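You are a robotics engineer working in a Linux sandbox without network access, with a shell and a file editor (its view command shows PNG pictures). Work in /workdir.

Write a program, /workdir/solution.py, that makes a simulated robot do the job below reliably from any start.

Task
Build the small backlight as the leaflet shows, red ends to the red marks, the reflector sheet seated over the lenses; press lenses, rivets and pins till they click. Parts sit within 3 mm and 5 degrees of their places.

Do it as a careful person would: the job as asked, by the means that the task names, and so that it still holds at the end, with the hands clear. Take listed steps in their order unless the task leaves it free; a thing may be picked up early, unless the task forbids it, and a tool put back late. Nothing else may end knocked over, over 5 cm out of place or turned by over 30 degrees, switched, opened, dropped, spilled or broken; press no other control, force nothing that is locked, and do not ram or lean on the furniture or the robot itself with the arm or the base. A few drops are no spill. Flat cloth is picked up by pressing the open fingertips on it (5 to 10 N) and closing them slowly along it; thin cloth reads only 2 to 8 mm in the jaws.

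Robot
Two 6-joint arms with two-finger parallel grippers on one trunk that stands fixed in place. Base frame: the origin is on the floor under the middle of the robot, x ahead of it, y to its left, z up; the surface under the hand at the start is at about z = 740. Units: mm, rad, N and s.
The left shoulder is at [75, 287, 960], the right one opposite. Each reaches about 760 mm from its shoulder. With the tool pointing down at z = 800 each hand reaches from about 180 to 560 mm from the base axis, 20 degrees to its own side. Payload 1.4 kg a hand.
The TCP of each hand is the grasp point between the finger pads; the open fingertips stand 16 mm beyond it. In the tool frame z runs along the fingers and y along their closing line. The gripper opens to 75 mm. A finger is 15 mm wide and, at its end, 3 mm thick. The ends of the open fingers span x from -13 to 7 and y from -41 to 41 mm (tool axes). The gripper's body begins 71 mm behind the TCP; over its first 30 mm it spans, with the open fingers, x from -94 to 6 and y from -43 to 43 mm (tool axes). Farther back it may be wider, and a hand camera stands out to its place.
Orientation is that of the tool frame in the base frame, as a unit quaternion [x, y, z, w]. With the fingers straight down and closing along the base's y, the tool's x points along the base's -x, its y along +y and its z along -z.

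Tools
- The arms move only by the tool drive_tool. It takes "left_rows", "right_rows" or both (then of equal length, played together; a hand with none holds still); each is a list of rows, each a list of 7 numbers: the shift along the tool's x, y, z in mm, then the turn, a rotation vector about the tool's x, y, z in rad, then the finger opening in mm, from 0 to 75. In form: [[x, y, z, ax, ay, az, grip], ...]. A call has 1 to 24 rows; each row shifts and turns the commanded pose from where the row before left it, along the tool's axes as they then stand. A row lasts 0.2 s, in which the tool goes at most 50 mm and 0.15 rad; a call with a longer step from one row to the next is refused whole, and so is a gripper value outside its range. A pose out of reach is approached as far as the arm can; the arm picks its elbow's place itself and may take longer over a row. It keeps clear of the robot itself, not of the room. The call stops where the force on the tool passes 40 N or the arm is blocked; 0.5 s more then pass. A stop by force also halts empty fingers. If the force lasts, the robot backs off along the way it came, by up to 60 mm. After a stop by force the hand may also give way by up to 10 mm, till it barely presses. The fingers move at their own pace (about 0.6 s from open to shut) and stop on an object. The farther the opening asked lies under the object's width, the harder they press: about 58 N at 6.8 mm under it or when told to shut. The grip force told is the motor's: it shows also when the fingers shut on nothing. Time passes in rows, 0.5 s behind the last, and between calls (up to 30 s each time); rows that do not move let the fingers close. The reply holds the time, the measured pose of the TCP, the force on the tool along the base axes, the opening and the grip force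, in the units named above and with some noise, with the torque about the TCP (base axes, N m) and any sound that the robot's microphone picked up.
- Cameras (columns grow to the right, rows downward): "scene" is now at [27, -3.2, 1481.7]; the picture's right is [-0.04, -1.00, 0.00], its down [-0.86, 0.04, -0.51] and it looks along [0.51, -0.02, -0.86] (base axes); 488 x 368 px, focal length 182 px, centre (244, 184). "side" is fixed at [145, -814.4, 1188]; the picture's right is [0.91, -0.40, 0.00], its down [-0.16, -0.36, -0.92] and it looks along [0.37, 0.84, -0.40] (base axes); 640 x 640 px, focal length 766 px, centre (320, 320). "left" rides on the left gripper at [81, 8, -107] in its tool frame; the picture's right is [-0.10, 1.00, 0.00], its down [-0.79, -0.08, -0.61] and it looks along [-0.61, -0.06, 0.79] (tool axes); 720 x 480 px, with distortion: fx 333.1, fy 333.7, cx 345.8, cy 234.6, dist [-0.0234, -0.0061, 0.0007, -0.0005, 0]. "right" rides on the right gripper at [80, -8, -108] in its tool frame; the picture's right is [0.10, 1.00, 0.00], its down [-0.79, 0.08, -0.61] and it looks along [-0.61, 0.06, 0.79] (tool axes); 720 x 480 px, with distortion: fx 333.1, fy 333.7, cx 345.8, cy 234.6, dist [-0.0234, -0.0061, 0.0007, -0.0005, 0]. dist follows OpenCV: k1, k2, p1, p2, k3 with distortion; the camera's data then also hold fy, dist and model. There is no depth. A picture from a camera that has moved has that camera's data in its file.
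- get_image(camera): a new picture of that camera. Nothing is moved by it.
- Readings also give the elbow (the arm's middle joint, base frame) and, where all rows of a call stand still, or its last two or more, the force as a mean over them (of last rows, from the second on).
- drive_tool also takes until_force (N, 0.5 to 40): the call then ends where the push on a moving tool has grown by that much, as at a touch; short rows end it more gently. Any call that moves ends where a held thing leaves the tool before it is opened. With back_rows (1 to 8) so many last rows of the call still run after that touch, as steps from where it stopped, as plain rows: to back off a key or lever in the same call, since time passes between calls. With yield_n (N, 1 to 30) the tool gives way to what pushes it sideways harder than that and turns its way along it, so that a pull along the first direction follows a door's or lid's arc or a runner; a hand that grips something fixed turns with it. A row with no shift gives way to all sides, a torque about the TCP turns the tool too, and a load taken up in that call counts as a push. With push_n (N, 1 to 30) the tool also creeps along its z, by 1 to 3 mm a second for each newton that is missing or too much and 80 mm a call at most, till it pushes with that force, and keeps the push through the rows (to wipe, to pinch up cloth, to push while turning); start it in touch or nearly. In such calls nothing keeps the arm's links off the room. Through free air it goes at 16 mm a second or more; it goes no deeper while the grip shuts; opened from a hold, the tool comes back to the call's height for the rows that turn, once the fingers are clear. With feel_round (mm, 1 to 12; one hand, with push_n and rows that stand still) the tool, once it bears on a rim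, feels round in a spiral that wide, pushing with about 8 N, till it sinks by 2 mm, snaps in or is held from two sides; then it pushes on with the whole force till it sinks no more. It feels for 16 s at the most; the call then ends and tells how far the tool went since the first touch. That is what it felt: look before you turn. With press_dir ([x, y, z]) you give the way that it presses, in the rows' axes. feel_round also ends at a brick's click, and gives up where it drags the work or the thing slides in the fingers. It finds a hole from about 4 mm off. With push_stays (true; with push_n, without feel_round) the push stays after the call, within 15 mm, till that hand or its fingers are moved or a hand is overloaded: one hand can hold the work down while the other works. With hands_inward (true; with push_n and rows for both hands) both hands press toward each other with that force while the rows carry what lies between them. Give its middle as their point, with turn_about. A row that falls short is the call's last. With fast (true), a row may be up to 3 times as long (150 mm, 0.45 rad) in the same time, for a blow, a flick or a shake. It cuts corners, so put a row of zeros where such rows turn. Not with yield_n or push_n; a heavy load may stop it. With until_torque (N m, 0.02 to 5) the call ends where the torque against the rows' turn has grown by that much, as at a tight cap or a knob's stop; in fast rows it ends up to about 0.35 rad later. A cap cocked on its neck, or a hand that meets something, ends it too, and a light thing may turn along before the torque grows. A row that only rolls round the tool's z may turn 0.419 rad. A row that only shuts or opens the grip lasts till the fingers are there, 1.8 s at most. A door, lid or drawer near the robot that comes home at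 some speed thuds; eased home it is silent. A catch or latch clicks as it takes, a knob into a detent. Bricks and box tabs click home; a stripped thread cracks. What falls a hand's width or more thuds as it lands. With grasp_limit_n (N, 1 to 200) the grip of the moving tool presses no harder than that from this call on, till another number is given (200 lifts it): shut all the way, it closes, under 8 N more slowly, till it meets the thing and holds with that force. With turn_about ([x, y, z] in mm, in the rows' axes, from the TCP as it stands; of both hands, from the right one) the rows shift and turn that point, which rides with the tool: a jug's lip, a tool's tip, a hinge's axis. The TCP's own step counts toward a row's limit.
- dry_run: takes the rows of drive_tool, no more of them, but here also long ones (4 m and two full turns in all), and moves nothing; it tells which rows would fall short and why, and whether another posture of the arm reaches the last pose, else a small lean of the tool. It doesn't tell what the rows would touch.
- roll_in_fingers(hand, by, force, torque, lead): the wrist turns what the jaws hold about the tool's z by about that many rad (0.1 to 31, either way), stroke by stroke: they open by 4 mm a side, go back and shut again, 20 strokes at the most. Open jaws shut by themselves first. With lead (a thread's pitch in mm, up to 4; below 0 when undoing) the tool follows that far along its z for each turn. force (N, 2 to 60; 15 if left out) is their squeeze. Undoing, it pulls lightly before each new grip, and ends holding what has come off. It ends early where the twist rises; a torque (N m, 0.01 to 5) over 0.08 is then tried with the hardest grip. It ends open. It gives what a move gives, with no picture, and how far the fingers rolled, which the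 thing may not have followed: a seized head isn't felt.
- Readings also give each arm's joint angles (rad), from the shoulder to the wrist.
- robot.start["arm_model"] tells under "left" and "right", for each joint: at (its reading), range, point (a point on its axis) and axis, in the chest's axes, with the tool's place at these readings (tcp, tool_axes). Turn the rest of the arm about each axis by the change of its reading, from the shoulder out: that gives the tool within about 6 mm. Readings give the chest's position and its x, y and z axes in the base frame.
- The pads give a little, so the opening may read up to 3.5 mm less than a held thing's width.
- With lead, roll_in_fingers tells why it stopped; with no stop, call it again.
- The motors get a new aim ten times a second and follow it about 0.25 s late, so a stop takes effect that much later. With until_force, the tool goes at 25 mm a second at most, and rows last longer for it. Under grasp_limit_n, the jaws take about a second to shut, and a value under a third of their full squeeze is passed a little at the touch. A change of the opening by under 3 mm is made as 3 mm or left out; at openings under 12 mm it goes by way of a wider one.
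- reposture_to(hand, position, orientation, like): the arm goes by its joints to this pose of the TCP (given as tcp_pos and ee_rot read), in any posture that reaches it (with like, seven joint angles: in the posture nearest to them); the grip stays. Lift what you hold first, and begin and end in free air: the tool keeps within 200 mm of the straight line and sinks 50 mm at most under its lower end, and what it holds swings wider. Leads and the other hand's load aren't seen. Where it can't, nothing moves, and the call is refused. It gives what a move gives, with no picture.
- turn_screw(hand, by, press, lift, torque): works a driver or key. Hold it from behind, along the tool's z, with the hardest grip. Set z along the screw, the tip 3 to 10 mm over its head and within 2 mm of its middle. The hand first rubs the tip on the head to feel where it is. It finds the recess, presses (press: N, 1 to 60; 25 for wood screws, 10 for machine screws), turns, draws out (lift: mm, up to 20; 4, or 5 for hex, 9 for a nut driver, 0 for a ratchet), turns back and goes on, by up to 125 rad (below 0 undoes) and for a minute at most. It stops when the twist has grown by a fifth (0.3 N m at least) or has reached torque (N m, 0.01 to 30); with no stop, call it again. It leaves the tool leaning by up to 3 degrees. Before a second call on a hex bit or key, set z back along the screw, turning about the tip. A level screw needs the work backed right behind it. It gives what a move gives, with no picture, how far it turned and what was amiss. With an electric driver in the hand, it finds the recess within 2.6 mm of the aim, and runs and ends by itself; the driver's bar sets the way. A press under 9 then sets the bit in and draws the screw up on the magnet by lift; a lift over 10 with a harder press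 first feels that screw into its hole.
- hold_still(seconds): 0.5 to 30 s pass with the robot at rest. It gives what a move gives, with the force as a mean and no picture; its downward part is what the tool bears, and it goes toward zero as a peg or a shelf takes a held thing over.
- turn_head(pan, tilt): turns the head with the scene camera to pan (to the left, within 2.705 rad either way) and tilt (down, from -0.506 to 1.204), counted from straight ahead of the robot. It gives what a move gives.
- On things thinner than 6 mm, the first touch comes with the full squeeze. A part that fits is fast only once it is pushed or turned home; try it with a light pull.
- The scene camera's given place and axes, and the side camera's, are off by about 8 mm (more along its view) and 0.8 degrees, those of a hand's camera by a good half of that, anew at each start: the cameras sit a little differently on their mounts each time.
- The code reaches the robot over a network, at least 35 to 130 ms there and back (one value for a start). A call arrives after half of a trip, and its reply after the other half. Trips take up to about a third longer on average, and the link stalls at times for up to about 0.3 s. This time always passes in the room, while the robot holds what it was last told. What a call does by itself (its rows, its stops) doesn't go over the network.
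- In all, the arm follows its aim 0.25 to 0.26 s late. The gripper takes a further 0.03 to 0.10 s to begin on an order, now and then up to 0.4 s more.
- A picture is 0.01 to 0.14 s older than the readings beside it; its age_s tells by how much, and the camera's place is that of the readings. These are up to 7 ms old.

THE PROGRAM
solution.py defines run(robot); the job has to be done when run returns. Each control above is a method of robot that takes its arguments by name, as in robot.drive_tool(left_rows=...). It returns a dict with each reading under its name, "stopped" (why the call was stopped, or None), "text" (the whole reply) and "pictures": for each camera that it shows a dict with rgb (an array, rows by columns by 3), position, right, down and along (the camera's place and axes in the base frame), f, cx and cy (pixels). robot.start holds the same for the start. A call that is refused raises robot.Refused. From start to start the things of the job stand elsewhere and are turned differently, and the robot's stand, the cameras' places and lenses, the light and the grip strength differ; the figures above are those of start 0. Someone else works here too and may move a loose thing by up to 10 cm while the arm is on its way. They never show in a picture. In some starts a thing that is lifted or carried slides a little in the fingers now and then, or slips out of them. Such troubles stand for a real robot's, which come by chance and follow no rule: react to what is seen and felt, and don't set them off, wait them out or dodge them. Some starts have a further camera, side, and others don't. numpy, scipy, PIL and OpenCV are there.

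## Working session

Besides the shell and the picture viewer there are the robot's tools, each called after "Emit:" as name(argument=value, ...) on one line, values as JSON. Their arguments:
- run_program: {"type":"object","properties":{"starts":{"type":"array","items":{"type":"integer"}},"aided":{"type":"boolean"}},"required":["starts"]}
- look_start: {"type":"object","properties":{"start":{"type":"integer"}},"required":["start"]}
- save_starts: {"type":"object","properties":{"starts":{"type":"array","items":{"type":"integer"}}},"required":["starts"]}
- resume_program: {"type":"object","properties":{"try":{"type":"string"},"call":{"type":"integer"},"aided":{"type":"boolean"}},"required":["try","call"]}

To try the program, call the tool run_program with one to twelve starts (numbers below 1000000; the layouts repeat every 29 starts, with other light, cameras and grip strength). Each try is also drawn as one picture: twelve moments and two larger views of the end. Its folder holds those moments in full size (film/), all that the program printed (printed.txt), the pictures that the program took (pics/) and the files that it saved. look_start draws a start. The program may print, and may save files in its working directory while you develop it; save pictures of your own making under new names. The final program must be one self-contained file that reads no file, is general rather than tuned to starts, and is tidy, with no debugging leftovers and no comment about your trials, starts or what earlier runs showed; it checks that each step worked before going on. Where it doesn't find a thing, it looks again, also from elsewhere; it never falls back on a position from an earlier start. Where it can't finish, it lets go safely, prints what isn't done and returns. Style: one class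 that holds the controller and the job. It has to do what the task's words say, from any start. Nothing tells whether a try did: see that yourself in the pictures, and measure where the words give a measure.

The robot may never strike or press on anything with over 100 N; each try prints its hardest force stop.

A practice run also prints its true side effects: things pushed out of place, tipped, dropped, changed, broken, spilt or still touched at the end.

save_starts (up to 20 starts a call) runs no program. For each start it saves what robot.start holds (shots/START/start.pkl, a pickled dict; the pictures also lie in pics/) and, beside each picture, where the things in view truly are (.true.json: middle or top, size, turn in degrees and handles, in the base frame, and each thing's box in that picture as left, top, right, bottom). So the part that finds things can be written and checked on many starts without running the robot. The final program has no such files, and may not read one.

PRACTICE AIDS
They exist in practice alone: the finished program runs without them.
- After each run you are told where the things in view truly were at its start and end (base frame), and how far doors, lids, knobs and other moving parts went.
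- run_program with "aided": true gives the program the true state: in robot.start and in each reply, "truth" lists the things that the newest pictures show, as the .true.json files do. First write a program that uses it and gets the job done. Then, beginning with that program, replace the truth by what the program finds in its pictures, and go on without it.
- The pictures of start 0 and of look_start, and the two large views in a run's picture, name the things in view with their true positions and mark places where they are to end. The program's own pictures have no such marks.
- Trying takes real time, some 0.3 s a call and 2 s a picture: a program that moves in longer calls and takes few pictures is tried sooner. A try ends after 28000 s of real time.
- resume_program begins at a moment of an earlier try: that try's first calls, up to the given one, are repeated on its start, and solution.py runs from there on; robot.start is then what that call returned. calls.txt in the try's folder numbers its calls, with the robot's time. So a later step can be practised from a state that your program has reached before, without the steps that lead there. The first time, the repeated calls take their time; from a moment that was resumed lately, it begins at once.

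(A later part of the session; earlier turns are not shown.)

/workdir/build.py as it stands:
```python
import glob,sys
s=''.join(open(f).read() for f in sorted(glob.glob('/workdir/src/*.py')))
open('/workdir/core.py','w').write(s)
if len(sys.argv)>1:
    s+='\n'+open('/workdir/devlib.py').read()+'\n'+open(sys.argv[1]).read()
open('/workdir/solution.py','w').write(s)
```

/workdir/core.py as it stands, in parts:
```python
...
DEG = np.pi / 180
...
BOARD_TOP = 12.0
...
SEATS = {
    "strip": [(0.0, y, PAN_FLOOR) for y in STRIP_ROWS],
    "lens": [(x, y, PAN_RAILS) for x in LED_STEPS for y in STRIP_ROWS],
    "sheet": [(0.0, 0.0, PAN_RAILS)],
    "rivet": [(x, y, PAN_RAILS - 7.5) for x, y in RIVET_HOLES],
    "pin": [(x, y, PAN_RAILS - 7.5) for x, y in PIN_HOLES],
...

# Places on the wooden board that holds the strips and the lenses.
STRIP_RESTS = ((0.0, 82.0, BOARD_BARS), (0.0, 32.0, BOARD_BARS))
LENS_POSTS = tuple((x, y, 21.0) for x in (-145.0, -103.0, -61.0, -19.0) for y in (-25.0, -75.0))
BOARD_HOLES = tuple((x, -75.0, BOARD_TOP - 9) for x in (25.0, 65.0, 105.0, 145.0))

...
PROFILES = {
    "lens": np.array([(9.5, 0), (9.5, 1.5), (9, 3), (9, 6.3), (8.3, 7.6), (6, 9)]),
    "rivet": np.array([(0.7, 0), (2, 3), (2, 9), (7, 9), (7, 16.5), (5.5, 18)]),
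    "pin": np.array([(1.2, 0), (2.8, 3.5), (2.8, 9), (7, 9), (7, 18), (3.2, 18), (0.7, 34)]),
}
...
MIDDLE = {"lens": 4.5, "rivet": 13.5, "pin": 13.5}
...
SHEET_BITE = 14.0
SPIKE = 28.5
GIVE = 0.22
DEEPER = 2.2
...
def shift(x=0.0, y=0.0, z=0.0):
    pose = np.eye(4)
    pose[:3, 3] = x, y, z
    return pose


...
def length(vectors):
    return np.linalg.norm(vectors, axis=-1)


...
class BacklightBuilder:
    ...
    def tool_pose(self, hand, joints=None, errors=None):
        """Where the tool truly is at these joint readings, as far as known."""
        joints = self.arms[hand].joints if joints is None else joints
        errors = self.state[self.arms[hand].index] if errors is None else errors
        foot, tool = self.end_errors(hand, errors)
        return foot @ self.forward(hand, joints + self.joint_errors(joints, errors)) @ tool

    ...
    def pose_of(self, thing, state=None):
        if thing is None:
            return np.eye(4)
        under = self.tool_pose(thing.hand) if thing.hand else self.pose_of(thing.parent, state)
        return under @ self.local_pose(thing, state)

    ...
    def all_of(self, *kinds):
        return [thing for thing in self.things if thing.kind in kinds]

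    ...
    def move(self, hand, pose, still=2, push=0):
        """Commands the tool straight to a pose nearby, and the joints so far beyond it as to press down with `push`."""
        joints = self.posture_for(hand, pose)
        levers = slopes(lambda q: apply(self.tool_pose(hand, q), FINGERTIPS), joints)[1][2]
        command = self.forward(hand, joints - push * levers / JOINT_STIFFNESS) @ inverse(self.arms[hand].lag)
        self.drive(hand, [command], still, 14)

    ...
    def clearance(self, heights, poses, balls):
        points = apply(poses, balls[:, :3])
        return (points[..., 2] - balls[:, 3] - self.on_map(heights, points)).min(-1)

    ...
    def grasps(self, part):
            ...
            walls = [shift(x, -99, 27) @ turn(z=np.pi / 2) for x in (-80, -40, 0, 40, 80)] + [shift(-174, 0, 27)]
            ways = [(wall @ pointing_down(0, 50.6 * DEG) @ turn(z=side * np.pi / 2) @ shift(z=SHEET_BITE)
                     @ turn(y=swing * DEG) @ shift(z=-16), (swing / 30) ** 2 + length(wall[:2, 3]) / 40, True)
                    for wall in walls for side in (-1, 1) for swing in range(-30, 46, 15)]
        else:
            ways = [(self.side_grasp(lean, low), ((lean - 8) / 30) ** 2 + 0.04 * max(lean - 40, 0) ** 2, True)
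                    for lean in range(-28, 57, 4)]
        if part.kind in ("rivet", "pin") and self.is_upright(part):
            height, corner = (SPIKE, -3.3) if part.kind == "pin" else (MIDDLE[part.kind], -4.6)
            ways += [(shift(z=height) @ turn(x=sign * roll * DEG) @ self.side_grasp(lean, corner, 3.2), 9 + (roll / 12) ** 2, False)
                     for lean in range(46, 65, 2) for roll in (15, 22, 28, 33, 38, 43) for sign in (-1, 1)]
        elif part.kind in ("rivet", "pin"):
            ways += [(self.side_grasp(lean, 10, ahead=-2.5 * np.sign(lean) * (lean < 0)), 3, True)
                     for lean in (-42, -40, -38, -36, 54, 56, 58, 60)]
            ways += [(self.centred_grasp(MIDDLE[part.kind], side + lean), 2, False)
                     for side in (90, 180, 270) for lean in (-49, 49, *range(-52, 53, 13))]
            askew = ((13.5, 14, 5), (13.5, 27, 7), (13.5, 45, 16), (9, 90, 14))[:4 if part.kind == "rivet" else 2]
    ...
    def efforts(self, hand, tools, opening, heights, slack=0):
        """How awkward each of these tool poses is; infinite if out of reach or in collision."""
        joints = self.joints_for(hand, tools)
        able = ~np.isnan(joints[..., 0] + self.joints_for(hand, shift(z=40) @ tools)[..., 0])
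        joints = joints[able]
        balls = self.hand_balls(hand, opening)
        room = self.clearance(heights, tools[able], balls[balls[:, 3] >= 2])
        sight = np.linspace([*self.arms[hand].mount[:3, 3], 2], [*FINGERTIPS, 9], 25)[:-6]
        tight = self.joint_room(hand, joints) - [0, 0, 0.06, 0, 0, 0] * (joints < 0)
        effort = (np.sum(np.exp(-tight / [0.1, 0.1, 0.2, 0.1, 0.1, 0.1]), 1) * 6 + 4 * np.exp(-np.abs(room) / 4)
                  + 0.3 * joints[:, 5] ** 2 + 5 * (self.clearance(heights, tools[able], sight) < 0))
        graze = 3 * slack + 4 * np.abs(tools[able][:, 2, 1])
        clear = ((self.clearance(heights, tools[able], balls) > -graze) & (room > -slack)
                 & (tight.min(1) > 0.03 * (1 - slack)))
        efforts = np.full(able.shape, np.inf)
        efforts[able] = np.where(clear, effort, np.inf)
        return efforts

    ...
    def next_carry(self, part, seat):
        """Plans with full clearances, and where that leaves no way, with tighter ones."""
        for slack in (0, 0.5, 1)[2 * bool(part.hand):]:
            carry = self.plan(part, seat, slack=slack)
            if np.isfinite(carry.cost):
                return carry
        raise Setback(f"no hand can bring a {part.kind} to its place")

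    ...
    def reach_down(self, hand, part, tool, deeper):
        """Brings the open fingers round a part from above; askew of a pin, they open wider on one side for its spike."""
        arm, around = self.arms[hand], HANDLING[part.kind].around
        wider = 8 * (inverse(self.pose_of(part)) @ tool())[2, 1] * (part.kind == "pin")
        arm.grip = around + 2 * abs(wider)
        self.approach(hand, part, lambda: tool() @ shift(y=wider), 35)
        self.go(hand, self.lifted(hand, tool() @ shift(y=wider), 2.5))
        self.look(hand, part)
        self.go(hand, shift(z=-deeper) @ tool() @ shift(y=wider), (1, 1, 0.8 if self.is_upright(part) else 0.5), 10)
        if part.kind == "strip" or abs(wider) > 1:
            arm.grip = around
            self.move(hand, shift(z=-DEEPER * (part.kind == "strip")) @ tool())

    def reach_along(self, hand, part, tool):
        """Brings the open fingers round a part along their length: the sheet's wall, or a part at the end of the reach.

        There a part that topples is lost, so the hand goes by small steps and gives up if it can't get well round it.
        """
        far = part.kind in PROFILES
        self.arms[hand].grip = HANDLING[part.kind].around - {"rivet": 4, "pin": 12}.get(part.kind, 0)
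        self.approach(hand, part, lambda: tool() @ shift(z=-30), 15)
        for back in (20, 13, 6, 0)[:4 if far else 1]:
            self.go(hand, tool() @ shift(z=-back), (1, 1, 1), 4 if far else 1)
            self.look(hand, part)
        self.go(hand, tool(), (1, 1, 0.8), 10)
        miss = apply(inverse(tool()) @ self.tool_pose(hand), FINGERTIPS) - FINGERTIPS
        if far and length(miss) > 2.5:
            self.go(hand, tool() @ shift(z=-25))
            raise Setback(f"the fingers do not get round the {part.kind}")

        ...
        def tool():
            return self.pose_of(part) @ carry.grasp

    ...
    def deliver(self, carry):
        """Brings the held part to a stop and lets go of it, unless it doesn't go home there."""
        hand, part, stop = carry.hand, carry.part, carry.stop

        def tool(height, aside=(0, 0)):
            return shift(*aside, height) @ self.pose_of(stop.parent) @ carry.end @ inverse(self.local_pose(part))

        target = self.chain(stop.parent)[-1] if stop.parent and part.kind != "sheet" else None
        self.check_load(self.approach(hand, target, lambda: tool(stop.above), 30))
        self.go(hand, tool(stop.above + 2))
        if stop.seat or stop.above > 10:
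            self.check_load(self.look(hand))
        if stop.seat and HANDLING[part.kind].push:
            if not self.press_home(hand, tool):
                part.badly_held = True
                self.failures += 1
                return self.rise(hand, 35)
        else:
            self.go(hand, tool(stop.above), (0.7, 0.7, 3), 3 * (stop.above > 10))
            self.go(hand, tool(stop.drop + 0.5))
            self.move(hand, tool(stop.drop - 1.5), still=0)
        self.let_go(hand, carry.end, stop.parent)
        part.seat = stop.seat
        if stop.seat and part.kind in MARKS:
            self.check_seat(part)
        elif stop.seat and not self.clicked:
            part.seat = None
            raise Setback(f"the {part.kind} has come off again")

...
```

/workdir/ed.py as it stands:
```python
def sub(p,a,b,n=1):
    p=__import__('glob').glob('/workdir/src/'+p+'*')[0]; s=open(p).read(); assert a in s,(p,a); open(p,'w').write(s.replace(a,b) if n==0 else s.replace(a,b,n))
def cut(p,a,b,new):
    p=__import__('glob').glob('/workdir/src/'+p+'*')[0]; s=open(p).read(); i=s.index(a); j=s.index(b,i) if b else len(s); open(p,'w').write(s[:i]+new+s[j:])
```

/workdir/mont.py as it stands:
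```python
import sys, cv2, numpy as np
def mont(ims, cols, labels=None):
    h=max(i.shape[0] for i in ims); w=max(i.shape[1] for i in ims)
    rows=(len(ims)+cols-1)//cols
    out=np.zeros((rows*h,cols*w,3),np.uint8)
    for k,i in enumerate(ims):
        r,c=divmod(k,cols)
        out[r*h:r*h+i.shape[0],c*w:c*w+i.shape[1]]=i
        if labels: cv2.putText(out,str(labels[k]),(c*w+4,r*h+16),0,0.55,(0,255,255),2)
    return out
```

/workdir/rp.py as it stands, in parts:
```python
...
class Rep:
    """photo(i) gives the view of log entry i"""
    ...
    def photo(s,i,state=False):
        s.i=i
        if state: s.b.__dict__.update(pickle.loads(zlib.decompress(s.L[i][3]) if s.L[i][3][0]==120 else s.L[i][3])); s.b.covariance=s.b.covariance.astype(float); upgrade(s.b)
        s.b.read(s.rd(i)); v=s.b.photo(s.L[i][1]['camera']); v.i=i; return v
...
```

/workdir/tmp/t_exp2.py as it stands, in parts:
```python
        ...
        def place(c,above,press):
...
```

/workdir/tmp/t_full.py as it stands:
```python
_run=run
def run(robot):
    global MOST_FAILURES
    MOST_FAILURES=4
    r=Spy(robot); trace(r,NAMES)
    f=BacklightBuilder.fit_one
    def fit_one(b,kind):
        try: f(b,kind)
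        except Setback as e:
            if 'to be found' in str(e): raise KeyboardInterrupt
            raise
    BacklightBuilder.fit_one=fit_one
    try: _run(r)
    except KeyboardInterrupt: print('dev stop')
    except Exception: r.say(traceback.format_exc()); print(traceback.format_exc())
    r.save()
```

```bash
cd /workdir && cat > tmp/e1.py <<'E'
from ed import *
sub('60','HANDLING[part.kind].around - {"rivet": 4, "pin": 12}.get(part.kind, 0)','HANDLING[part.kind].around')
sub('45','(MIDDLE[part.kind], -4.6)','(MIDDLE[part.kind], -4.2)')
sub('45','''        room = self.clearance(heights, tools[able], balls[balls[:, 3] >= 2])
''','''        tools, bulk = tools[able], balls[balls[:, 3] >= 2]
        room, rolled = self.clearance(heights, tools, bulk), np.abs(tools[:, 2, 1]) > 0.1
        for back in (10, 20):
            room[rolled] = np.minimum(room[rolled], self.clearance(heights, tools[rolled] @ shift(z=-back), bulk))
''')
sub('45','self.clearance(heights, tools[able], sight)','self.clearance(heights, tools, sight)')
sub('45','np.abs(tools[able][:, 2, 1])','np.abs(tools[:, 2, 1])')
sub('45','self.clearance(heights, tools[able], balls)','self.clearance(heights, tools, balls)')
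sub('45','''        """How awkward each of these tool poses is; infinite if out of reach or in collision."""
''','''        """How awkward each of these tool poses is; infinite if out of reach or in collision.

        A hand that is rolled to the side comes in along its fingers, and needs room behind it.
        """
''')
sub('60','''            self.move(hand, tool(stop.drop - 1.5), still=0)
''','''            self.move(hand, tool(stop.drop - 1.5), still=0)
            missed_hole = stop.drop and part.kind in PROFILES and (self.tool_pose(hand) - tool(0))[2, 3] > 5
            carry.end = shift(z=STEM * missed_hole) @ carry.end
''')
sub('00','''BOARD_HOLES = tuple((x, -75.0, BOARD_TOP - 9)''','''BOARD_HOLES = tuple((x, -75.0, BOARD_TOP - STEM)''')
sub('00','''# Places on the wooden board that holds the strips and the lenses.
''','''# Rivets and pins: the length of their stem, and the height at which a pin is taken by its spike.
STEM = 9.0
SPIKE = 28.5

# Places on the wooden board that holds the strips and the lenses.
''')
sub('00','SPIKE = 28.5\nGIVE','GIVE')
E
PYTHONPATH=. python3 tmp/e1.py && cat src/50_find* src/55_look* src/70_run*
```

```text
    # ----------------------------------------------- finding the large things

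    def top_view(self, view, image, height):
        """An image of a view drawn on the map, as if all in it lay at this height."""
        return self.sample(image, self.project(view, np.dstack([MAP_CELLS, np.full(MAP_SHAPE, height)])))

    @staticmethod
    def materials(view):
        """For each material, an image that is 1 where the picture has its colour; the table shows the colour cast."""
        red, green, blue = np.moveaxis(np.log(cv2.GaussianBlur(view.rgb, (0, 0), 0.7) + 10), -1, 0)
        greenish = (2 * green - red - blue > 0.28) & (np.abs(red - blue) < 0.4)
        cast = (np.median((red - blue)[greenish]) + 0.03) / 2 if greenish.mean() > 0.02 else 0
        red, blue = red - cast, blue + cast
        table = (green - red > 0.1) & (green - blue > 0.08)
        light = green - (np.median(green[table]) if table.mean() > 0.01 else 4.8)
        plain = (np.abs(red - blue - 0.06) < 0.25) & ~table
        found = {"table": table, "white": plain & (light > 0.45), "grey": plain & (light <= 0.45),
                 "black": light < np.where(plain, -0.15, -0.7),
                 "wood": (red - green > 0.05) & (green - blue > 0.22),
                 "red": np.clip(5 * (red - green - np.abs(green - blue) - 0.12), 0, 1)}
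        return {name: mask.astype(np.float32) for name, mask in {**found, "light": ~found["black"]}.items()}

    def shows_sheet(self, view, sheet):
        """Whether the picture is evenly white where the sheet should be; the pan has holes at the same places."""
        pixels = self.project(view, apply(self.pose_of(sheet), self.body("sheet") * [0.93, 0.85, 0.8]))
        free, white, light = (self.sample(image, pixels) for image in (view.free, self.materials(view)["white"], view.rgb[..., 1]))
        return np.sum(free * white * (light > 0.7 * np.percentile(light * free, 95))) >= 0.6 * free.sum()

    def shows_reversed(self, view, strip):
        """Whether the picture has a strip's red end where its white end should be."""
        pixels = self.project(view, apply(self.pose_of(strip), [RED_BAND, RED_BAND * [-1, 1, 1]]))
        materials = self.materials(view)
        redness = self.sample(view.free * (2 * materials["red"] - materials["white"]), pixels).mean(1)
        return redness[1] > redness[0] + 0.6

    def cover(self, view, things, margin):
        """1 where the picture shows one of these things or is within `margin` pixels of one."""
        covered = np.zeros(view.rgb.shape[:2], np.float32)
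        for thing in things:
            points = apply(self.pose_of(thing), self.body(thing.kind))
            points = points[apply(inverse(view.camera), points)[:, 2] > 20]
            if len(points):
                cv2.fillConvexPoly(covered, cv2.convexHull(self.project(view, points).round().astype(np.int32)), 1)
        return ndimage.maximum_filter(covered, 2 * margin + 1)

    def overview(self):
        """The head's picture of the table, with both arms out of the way."""
        self.make_room_for(None)
        view = optics_of(self.robot.get_image(camera="scene")["pictures"]["scene"])
        view.camera, view.free = self.head_error @ view.camera, np.ones(view.rgb.shape[:2], np.float32)
        green = ndimage.binary_opening(self.top_view(view, self.materials(view)["table"], TABLE) > 0.5, iterations=8)
        if not green.any():
            raise Setback("the table is not in sight")
        hull = cv2.convexHull(np.argwhere(green)[:, ::-1].astype(np.int32))
        self.table = cv2.fillConvexPoly(np.zeros(MAP_SHAPE, np.uint8), hull, 1) > 0
        return view

    def map_fixtures(self, view):
        """Whatever else hides the table, as the leaflet does, is taken to stand tall; the next tables hold low things."""
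        explained = self.materials(view)["table"] + self.cover(view, self.things, 4)
        hidden = ndimage.binary_opening(self.table & (self.top_view(view, explained, TABLE) < 0.5), np.ones((25, 25)))
        rise = ndimage.maximum_filter1d(np.minimum(4 * MAP_CELL * np.cumsum(hidden, 0), 500), 21, 1)
        neighbours = ~ndimage.maximum_filter(self.table, 41) & self.table.any(1, keepdims=True)
        self.fixtures = np.maximum(TABLE_AND_STAND, TABLE + np.maximum(rise, 80 * neighbours)).astype(np.float32)

    def locate(self, view, kind):
        """Rough poses that a large thing may have in the overview, the likeliest first; its red end is at -x."""
        material, height, gaps = LOOKS[kind]
        materials = self.materials(view)
        fill, red = (self.top_view(view, materials[name], TABLE + height) for name in (material, "red"))
        fill = ndimage.uniform_filter(ndimage.grey_closing(np.maximum(fill, red), gaps), 3)[::2, ::2]
        offsets = np.moveaxis(np.mgrid[-58:59, -58:59], 0, -1) * 2 * MAP_CELL
        headings, merits = np.arange(0, 180, 2) * DEG, []
        for heading in headings:
            outside = (np.abs(offsets @ turn(z=heading)[:2, :2]) - HALF_SIZE[kind]).max(-1)
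            inner, ring = outside < 0, (outside >= 0) & (outside < 16)
            merits.append(cv2.filter2D(fill, -1, inner / inner.sum() - ring / ring.sum()) * self.table[::2, ::2])
        merits, poses = np.array(merits), []
        while merits.max() > 0.35 and len(poses) < 3:
            k, row, column = np.unravel_index(merits.argmax(), merits.shape)
            pose = shift(*MAP_CELLS[2 * row, 2 * column], TABLE) @ turn(z=headings[k])
            local = (MAP_CELLS - pose[:2, 3]) @ pose[:2, :2]
            near = np.all(np.abs(local) < np.add(HALF_SIZE[kind], 8), -1)
            poses.append(pose @ turn(z=np.pi * (np.sum(red * near * local[..., 0]) > 0)))
            merits[:, near[::2, ::2]] = 0
        return poses

    # ------------------------------------------------ finding the round parts

    @staticmethod
    def lying(kind, heading, tilt):
        """The pose of a round part that is tilted on level ground, with its middle over the origin."""
        pose = turn(y=tilt * DEG) @ shift(z=-MIDDLE[kind])
        section = np.insert(PROFILES[kind], 1, 0, axis=1)
        return turn(z=heading * DEG) @ shift(z=-apply(pose, section)[:, 2].min()) @ pose

    def postures(self, kind):
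        """The ways in which a round part can rest, the upright one first."""
        return [self.lying(kind, heading, tilt) for tilt in TILTS[kind] for heading in range(0, 360, 15 if tilt % 180 else 360)]

    def blobs(self, view, allowed, any_colour=False):
        """The pixels of the small spots that stand out from their ground."""
        materials = self.materials(view)
        layers = np.dstack([view.free * allowed, materials["black"] + materials["white"] + materials["grey"]])
        allowed, plain = np.moveaxis(cv2.blur(self.top_view(view, layers.clip(0, 1), TABLE + 12), (4, 4)), -1, 0)
        colour = self.top_view(view, view.rgb, TABLE + 12).astype(np.uint8)
        contrast = np.log(colour + np.float32(10)) - np.log(cv2.medianBlur(colour, 23) + np.float32(10))
        on_sheet = self.footprint(*self.all_of("sheet"), -20)
        tint = 6 * (contrast[..., 1] - contrast[..., 2]) * on_sheet
        contrast = length(cv2.GaussianBlur(np.dstack([contrast, tint]), (0, 0), 2))
        down, mixed, across = (ndimage.gaussian_filter(contrast, 1.5, order=(2 - k, k)) for k in range(3))
        round_one = down * across - mixed ** 2 > 0.12 * (down + across) ** 2
        merit = contrast * round_one * (any_colour | on_sheet | (plain > 0.5)) * (allowed > 0.9) * self.table * (self.fixtures == TABLE)
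        cells = MAP_CELLS[(merit > 0.22) & (merit == ndimage.maximum_filter(merit, 9))]
        return self.project(view, np.insert(cells, 2, TABLE + 12, axis=1))

    def specks(self, view):
        """The points at which the overview shows a small spot on the table, the most isolated first."""
        bare = ndimage.uniform_filter(self.top_view(view, self.materials(view)["table"], TABLE + 12), 25)
        spots = self.blobs(view, 1 - self.cover(view, self.things, 1), any_colour=True)
        points = np.reshape([self.point_at(view, pixel, TABLE + 12) for pixel in spots], (-1, 3))
        shares = self.on_map(bare, points)
        return points[np.argsort(-shares)][:np.sum(shares > 0.78)]

    def lens_spots(self, view, around, within):
        """The pixels near a point at which a lens may lie on a large thing; it hardly stands out there."""
        trays = np.any([self.footprint(thing) for thing in self.all_of(*TRAYS)], 0)
        for cell in MAP_CELLS[::12, ::12][(trays & (length(MAP_CELLS - around[:2]) < within))[::12, ::12]]:
            pose = shift(*cell, TABLE + PAN_RAILS)
            aside, merit = self.search_outline(view, "lens", pose, 14 * self.scale_at(view, pose))
            if merit > 0.55:
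                yield self.project(view, apply(pose, MIDDLE["lens"] * UP)) + aside

    @staticmethod
    def scale_at(view, pose):
        """Pixels to the millimetre."""
        return view.focal[0] / length((pose - view.camera)[:3, 3])

    def levels_under(self, view, pixel, ground):
        """The heights of the level surfaces on which a round part may rest that shows at this pixel."""
        levels = TABLE + np.array([0, PAN_RAILS, BOARD_TOP, BOARD_BARS])
        points = self.point_at(view, np.tile(pixel, (len(levels), 1)), levels + 9)
        heights = self.on_map(ground, points[:, None] + 0.7 * self.body("lens"))
        return levels[np.mean(np.abs(heights - levels[:, None]) < 0.5, 1) > 0.15]

    def best_posture(self, views, pixel, level, kinds, materials):
        """Which of these parts in which posture looks most like what shows near a pixel of the first view."""
        offers, view = [], views[0]
        for kind in kinds:
            sunk = [shift(z=-9)] * int(kind != "lens" and level > TABLE)
            for number, posture in enumerate(self.postures(kind) + sunk):
                height = apply(posture, MIDDLE[kind] * UP)[2]
                pose = shift(*self.point_at(view, pixel, level + height)[0] - height * UP) @ posture
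                aside, merit = self.search_outline(view, kind, pose, 8 * self.scale_at(view, pose))
                pose = shift(*self.point_at(view, pixel + aside, level + height)[0] - height * UP) @ posture
                merits = [self.search_outline(other, kind, pose, 3 * self.scale_at(other, pose))[1] for other in views[1:]]
                core = self.project(view, apply(pose, MIDDLE[kind] * UP + CORE * (1 + (kind == "lens") * (1 - UP))))
                right_colour = sum(self.sample(materials[name], core).mean() for name in SHOWING[kind].never) < 0.2
                offers.append(Record(kind=kind, pose=pose, middle=apply(pose, MIDDLE[kind] * UP),
                                     merit=np.mean([merit] + merits) * right_colour + SHOWING[kind].start * (number == 0)))
        return max(offers, key=lambda offer: offer.merit)
    # --------------------------------------------------------------- looking

    def track(self, view, thing, least=3):
        return self.track_outline(view, thing) if thing.kind in PROFILES else self.track_marks(view, thing, least)

    def is_landmark(self, view, thing):
        if thing.hand or (thing.seat and thing.kind in PROFILES) or not thing.examined:
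            return False
        if thing.kind in MARKS:
            return True
        pixels = self.project(view, apply(self.pose_of(thing), self.body(thing.kind)))
        return self.sample(view.free, pixels).min() > 0.9 and np.ptp(pixels[:, 0]) > 15

    def look(self, hand, wanted=None, least=3):
        """Takes a picture and learns from the known things in it; notes on each whether it was seen."""
        view = self.photo(hand)
        for thing in self.things:
            thing.seen = thing is not wanted and self.is_landmark(view, thing) and self.track(view, thing)
        if wanted:
            wanted.seen = self.track(view, wanted, least)
            wanted.seen |= any(sheet.seen and sheet.parent is wanted for sheet in self.all_of("sheet"))
        if wanted and not wanted.seen:
            covariance = self.covariance.copy()
            self.loosen(wanted, 3 * ON_THE_LEVEL)
            wanted.seen = self.track(view, wanted, max(least, 4))
            self.covariance = self.covariance if wanted.seen else covariance
        return view

    def calibrate_camera(self, hand):
        view = optics_of(self.robot.start["pictures"][hand])
        view.hand, view.opening = hand, self.arms[hand].width
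        for outward in (-30, 0, -15, None):
            if self.calibrate_mount([view]):
                return
            if outward is None:
                raise Setback(f"the {hand} camera does not see its fingers")
            self.make_room_for(hand)
            self.take_posture(hand, outward, 330, 900, -10)
            view = self.photo(hand)

    def inspect(self, thing, hands=HANDS):
        """Makes sure of a thing by a look from above; tells whether that worked."""
        least = 4 if thing.seat else {"pan": 6, "board": 7, "sheet": 12}.get(thing.kind, 5)
        middle = MARKS[thing.kind][:, :3].mean(0) if thing.kind in MARKS else MIDDLE[thing.kind] * UP
        for distance, twist, lean in VIEWPOINTS:
            hand = self.aim_at(apply(self.pose_of(thing), middle), distance, hands, twist, lean)
            view = self.look(hand, thing, least - (thing.examined or twist < 0))
            if thing.seen and thing.kind == "strip" and self.shows_reversed(view, thing):
                thing.rest = thing.rest @ turn(z=np.pi)
            if thing.seen:
                break
        thing.examined = thing.seen
        return thing.seen

    def find_large(self, thing, view):
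        """Finds a large thing anew, beginning with this overview."""
        for pan in (0.5, -0.2, None):
            others = [self.pose_of(other) for other in self.all_of(thing.kind) if other is not thing]
            covered = thing is self.pan and any(sheet.seat for sheet in self.all_of("sheet"))
            for pose in self.locate(view, "sheet" if covered else thing.kind):
                if all(length((pose - other)[:2, 3]) > 20 for other in others):
                    mirrored = covered and pose[:3, 0] @ self.pose_of(thing)[:3, 0] < 0
                    self.lay_down(thing, pose @ turn(z=np.pi * mirrored))
                    if self.inspect(thing):
                        return pose
            if pan is None:
                raise Setback(f"the {thing.kind} is not to be found")
            self.read(self.robot.turn_head(pan=pan, tilt=1.0))
            view = self.overview()

    def lay_down(self, thing, pose):
        """Notes that a large thing lies about there, on whatever is under it."""
        above = [other for other in self.things if other.kind in PROFILES or any(k is thing for k in self.chain(other))]
        points = apply(pose, self.body(thing.kind) * [0.8, 0.6, 1])
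        ground = self.on_map(self.height_map(without=above) - self.fixtures, points) + TABLE - points[:, 2]
        height = max(ground.max(), 0) * (thing.kind in HANDLING)
        self.put(thing, shift(z=0.7 * height) @ pose, np.array([20, 20, 0, 0, 0, 7]) + 0.6 * height * ANY_WAY)
        thing.examined, thing.seat = False, None

    def learn_arm(self, hand):
        """Looks at the nearest large things in several postures, which shows the filter the arm's errors."""
        things = sorted(self.all_of(*TRAYS),
                        key=lambda thing: length(self.pose_of(thing)[:3, 3] - SHOULDER[hand]))
        for k, distance, twist, lean in ((0, 200, 50, 0), (0, 220, -50, 0), (0, 180, 0, 35), (1, 220, 0, 25)):
            self.aim_at(self.pose_of(things[k])[:3, 3], distance, [hand], twist, lean)
            self.look(hand)

    def lacking(self):
        return [kind for kind in PROFILES if len(self.all_of(kind)) < len(SEATS[kind])]

    def is_vacant(self, point, but=None):
        return all(length((apply(self.pose_of(part), MIDDLE[part.kind] * UP) - point)[:2]) > 12
                   for part in self.all_of(*PROFILES) if part is not but)

    def sightings(self, views, around, within):
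        """What looks like round parts that aren't known yet, in the first of these views and at or near a point.

        Only a part that was dropped lies in the pan or on the sheet, and it takes two views to tell it there.
        """
        view, materials = views[0], self.materials(views[0])
        ground = self.height_map(without=self.all_of(*PROFILES)) - self.fixtures + TABLE
        thorough = self.setbacks and len(views) > 1
        allowed = 1 - self.cover(view, [t for t in self.things if t.kind not in (MARKS if thorough else ["board"])], 1)
        spots = [(pixel, PROFILES) for pixel in [*self.blobs(view, allowed), *[self.project(view, around)] * (len(views) > 1)]]
        if thorough and "lens" in self.lacking():
            spots += [(pixel, ["lens"]) for pixel in self.lens_spots(view, around, within)]
        for pixel, kinds in spots:
            point, kinds = self.point_at(view, pixel, TABLE + 12)[0], [kind for kind in self.lacking() if kind in kinds]
            sight = view.camera[:3, 3] - point
            if kinds and length((point - around)[:2]) < within and sight[2] > 0.22 * length(sight):
                for level in self.levels_under(view, pixel, ground):
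                    found = self.best_posture(views, pixel, level, kinds, materials)
                    if found.merit > 0.5 and self.is_vacant(found.middle):
                        yield found

    def examine(self, point):
        """Looks at a spot from two sides and takes note of the round parts there."""
        side = (-1) ** self.failures
        hand = self.aim_at(point, 210, twist=-45 * side, lean=10)
        views = [self.look(hand), self.look(self.aim_at(point, 210, [hand], twist=60 * side, lean=30))]
        within = 115 if self.setbacks else 80
        offers = [*self.sightings(views, point, within), *self.sightings(views[::-1], point, within)]
        for found in sorted(offers, key=lambda found: -found.merit):
            if found.merit < 0.58 or found.kind not in self.lacking() or not self.is_vacant(found.middle):
                continue
            part = self.add_thing(found.kind, found.pose, 3 * ON_THE_LEVEL)
            for view in views:
                self.turn_to(view)
                part.examined |= self.track_outline(view, part)
            if not part.examined:
                self.forget(part)

    def follow_hints(self, points, kinds, examined):
        """Examines those points that are new, as long as parts of these kinds are lacking."""
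        for point in points:
            known = [self.pose_of(part)[:3, 3] for part in self.all_of(*PROFILES) if not part.parent]
            if set(kinds) & set(self.lacking()) and all(length((point - spot)[:2]) > 18 for spot in examined + known):
                self.examine(point)
                examined.append(point)

    def search(self, kinds):
        """Looks over the table till all parts of these kinds are known: from the head, then from ever closer."""
        hints = list(self.specks(self.overview()))
        if self.setbacks:
            hints += [apply(self.pose_of(tray), (x, 0, 6)) for tray in self.all_of(*TRAYS) for x in (-95, 0, 95)]
            hints = sorted(hints + [np.r_[self.last_loss, TABLE + 12]], key=lambda hint: length(hint[:2] - self.last_loss))
        self.follow_hints(hints, kinds, [])
        trays = self.all_of("pan", "sheet")
        inside = np.any([self.footprint(tray, 12) for tray in trays], 0)
        wanted = ndimage.minimum_filter(self.table & (self.fixtures == TABLE), 25) & (MAP_REACH < 740) & ~inside
        for distance, twist in ((380, 0), (280, 30 * (-1) ** self.failures)):
            unseen, examined = wanted, []
            while unseen.any() and set(kinds) & set(self.lacking()):
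                gain = ndimage.uniform_filter(unseen * 1.0, 120) * unseen / (100 + length(MAP_CELLS - self.last_loss))
                point = np.r_[MAP_CELLS.reshape(-1, 2)[gain.argmax()], TABLE]
                view = self.look(self.aim_at(point, distance, twist=twist, lean=10))
                free, covered = (self.top_view(view, image, TABLE + 8) > 0.5 for image in (view.free, self.cover(view, trays, 1)))
                shown = ndimage.minimum_filter(free, 15) & ~covered
                away = length(MAP_CELLS - point[:2])
                unseen = ndimage.binary_opening(unseen & ~(shown & (away < 0.7 * distance)) & (away > 60), iterations=3)
                hints = sorted(self.sightings([view], point, 350), key=lambda hint: -hint.merit)
                self.follow_hints([hint.middle for hint in hints], kinds, examined)

    def survey(self):
        """Finds all things of the job."""
        for hand in HANDS:
            self.calibrate_camera(hand)
            self.arms[hand].grip = 20.0
        view = self.overview()
        for kind in TRAYS:
            self.add_thing(kind, (self.locate(view, kind) + [np.eye(4)])[0], ANY_WAY)
        self.pan, sheet, board = self.things
        self.map_fixtures(view)
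        rough = self.find_large(self.pan, view)
        self.head_error = shift(*(self.pose_of(self.pan) - rough)[:2, 3])
        view.camera = self.head_error @ view.camera
        self.find_large(sheet, view)
        self.learn_arm("left")
        self.find_large(board, view)
        self.map_fixtures(view)
        for kind, places in (("strip", STRIP_RESTS), ("lens", LENS_POSTS)):
            for place in places:
                self.add_thing(kind, shift(*place), 0.3 * ON_THE_LEVEL, board).examined = True
        self.learn_arm("right")
        self.search(list(PROFILES))


    def give_up(self):
        """Puts down what the hands hold and takes them out of the way."""
        for hand, arm in self.arms.items():
            try:
                if arm.held:
                    arm.held.badly_held = True
                    self.deliver(self.next_carry(arm.held, SEATS[arm.held.kind][0]))
                self.take_posture(hand, *PARKED)
            except (Setback, self.robot.Refused) as setback:
                print(f"The {hand} hand could not finish clearing up:", setback)
                self.set_grip(hand, 30)


def run(robot):
    builder = BacklightBuilder(robot)
    try:
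        builder.build()
        print("The backlight is built.")
    except (Setback, robot.Refused) as setback:
        builder.give_up()
        print(f"Stopped because {setback}. Not fitted:",
              ", ".join(f"{len(builder.free_seats(kind))} x {kind}" for kind in HANDLING if builder.free_seats(kind)))
```

```bash
cd /workdir && grep -a real runs/03[26]_*/dev.txt runs/04*/dev.txt | tr -s ' '; uptime; ps aux --sort=-%cpu | head -5 | cut -c1-150; df -h . | tail -1; du -sh runs
```

```text
runs/032_start160/dev.txt:[62 143s] real 158 cpu 25
runs/032_start162/dev.txt:[513 795s] real 1010 cpu 131
runs/032_start169/dev.txt:[690 1055s] real 1634 cpu 183
runs/032_start173/dev.txt:[646 933s] real 1457 cpu 126
runs/036_start234/dev.txt:[759 1195s] real 1850 cpu 160
runs/036_start236/dev.txt:[537 954s] real 1451 cpu 194
runs/036_start242/dev.txt:[800 1274s] real 1974 cpu 242
runs/036_start245/dev.txt:[594 1070s] real 1527 cpu 181
runs/036_start249/dev.txt:[731 1178s] real 1862 cpu 166
runs/036_start253/dev.txt:[656 1042s] real 1701 cpu 172
runs/036_start255/dev.txt:[642 1053s] real 1659 cpu 201
runs/036_start257/dev.txt:[633 1180s] real 1725 cpu 254
runs/040_start245/dev.txt:[41 1021s] real 93 cpu 12
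runs/041_start236/dev.txt:[70 954s] real 175 cpu 21
runs/042_start245/dev.txt:[25 989s] real 50 cpu 5
runs/043_start245/dev.txt:[50 1037s] real 124 cpu 16
runs/044_start33/dev.txt:[130 296s] real 523 cpu 89
runs/044_start42/dev.txt:[155 304s] real 564 cpu 85
runs/044_start54/dev.txt:[130 327s] real 547 cpu 106
runs/044_start57/dev.txt:[119 252s] real 456 cpu 73
runs/044_start71/dev.txt:[296 501s] real 1261 cpu 111
runs/044_start83/dev.txt:[112 266s] real 453 cpu 96
 16:08:47 up 14:47,  0 users,  load average: 0.03, 0.12, 0.34
USER       PID %CPU %MEM    VSZ   RSS TTY      STAT START   TIME COMMAND
root         1  0.4  0.3  68056 14980 ?        S<Ll 01:21   3:39 /process_api --firecracker-init --addr 0.0.0.0:2024 --max-ws-buffer-size 32768 --bloc
root     13281  0.3  0.0      0     0 ?        I    14:44   0:16 [kdamond.0]
root     14088  0.0  0.0      0     0 ?        I    16:05   0:00 [kworker/0:2-virtio_vsock]
/dev/vda        252G   13G   69G  16% /
9.6G	runs
```

```bash
cd /workdir && rm -rf src_045 && cp -r src src_045 && python3 build.py tmp/t_full.py && python3 -c "import solution" && cd tmp && cat > a45.py <<'E'
from rp import *
import time
for run,i,xy in [('044_start71',224,(766,-122)),('044_start33',114,(766,-122)),('044_start54',85,(772,-183))]:
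    R=Rep(run); b=R.b; i=min(k for k in R.pics if k>=i); R.photo(i,True)
    p=min(b.all_of('rivet','pin'),key=lambda p:length(b.pose_of(p)[:2,3]-xy)); t=time.time()
    c=b.next_carry(p,SEATS[p.kind][1]); print(run,c.cost.round(1),np.arcsin(c.grasp[2,1])/DEG,c.stop.place[:3,3],time.time()-t)
    s,=b.all_of('sheet'); c=b.next_carry(s,SEATS['sheet'][0]); print(c.cost,c.hand,c.stop.seat)
E
PYTHONPATH=$PYTHONPATH:.:.. python3 a45.py
```

```text
044_start71 36.9 -42.99999999999999 [ 570.36 -278.56  743.  ] 3.3080902099609375
6.22067617138628 left (0.0, 0.0, 11.0)
044_start33 33.6 -37.99999999999999 [359. 221. 740.] 2.9818716049194336
5.369869604945011 left (0.0, 0.0, 11.0)
044_start54 34.1 -32.99999999999999 [ 377. -123.  765.] 3.851698875427246
4.816367259628549 left (0.0, 0.0, 11.0)
```

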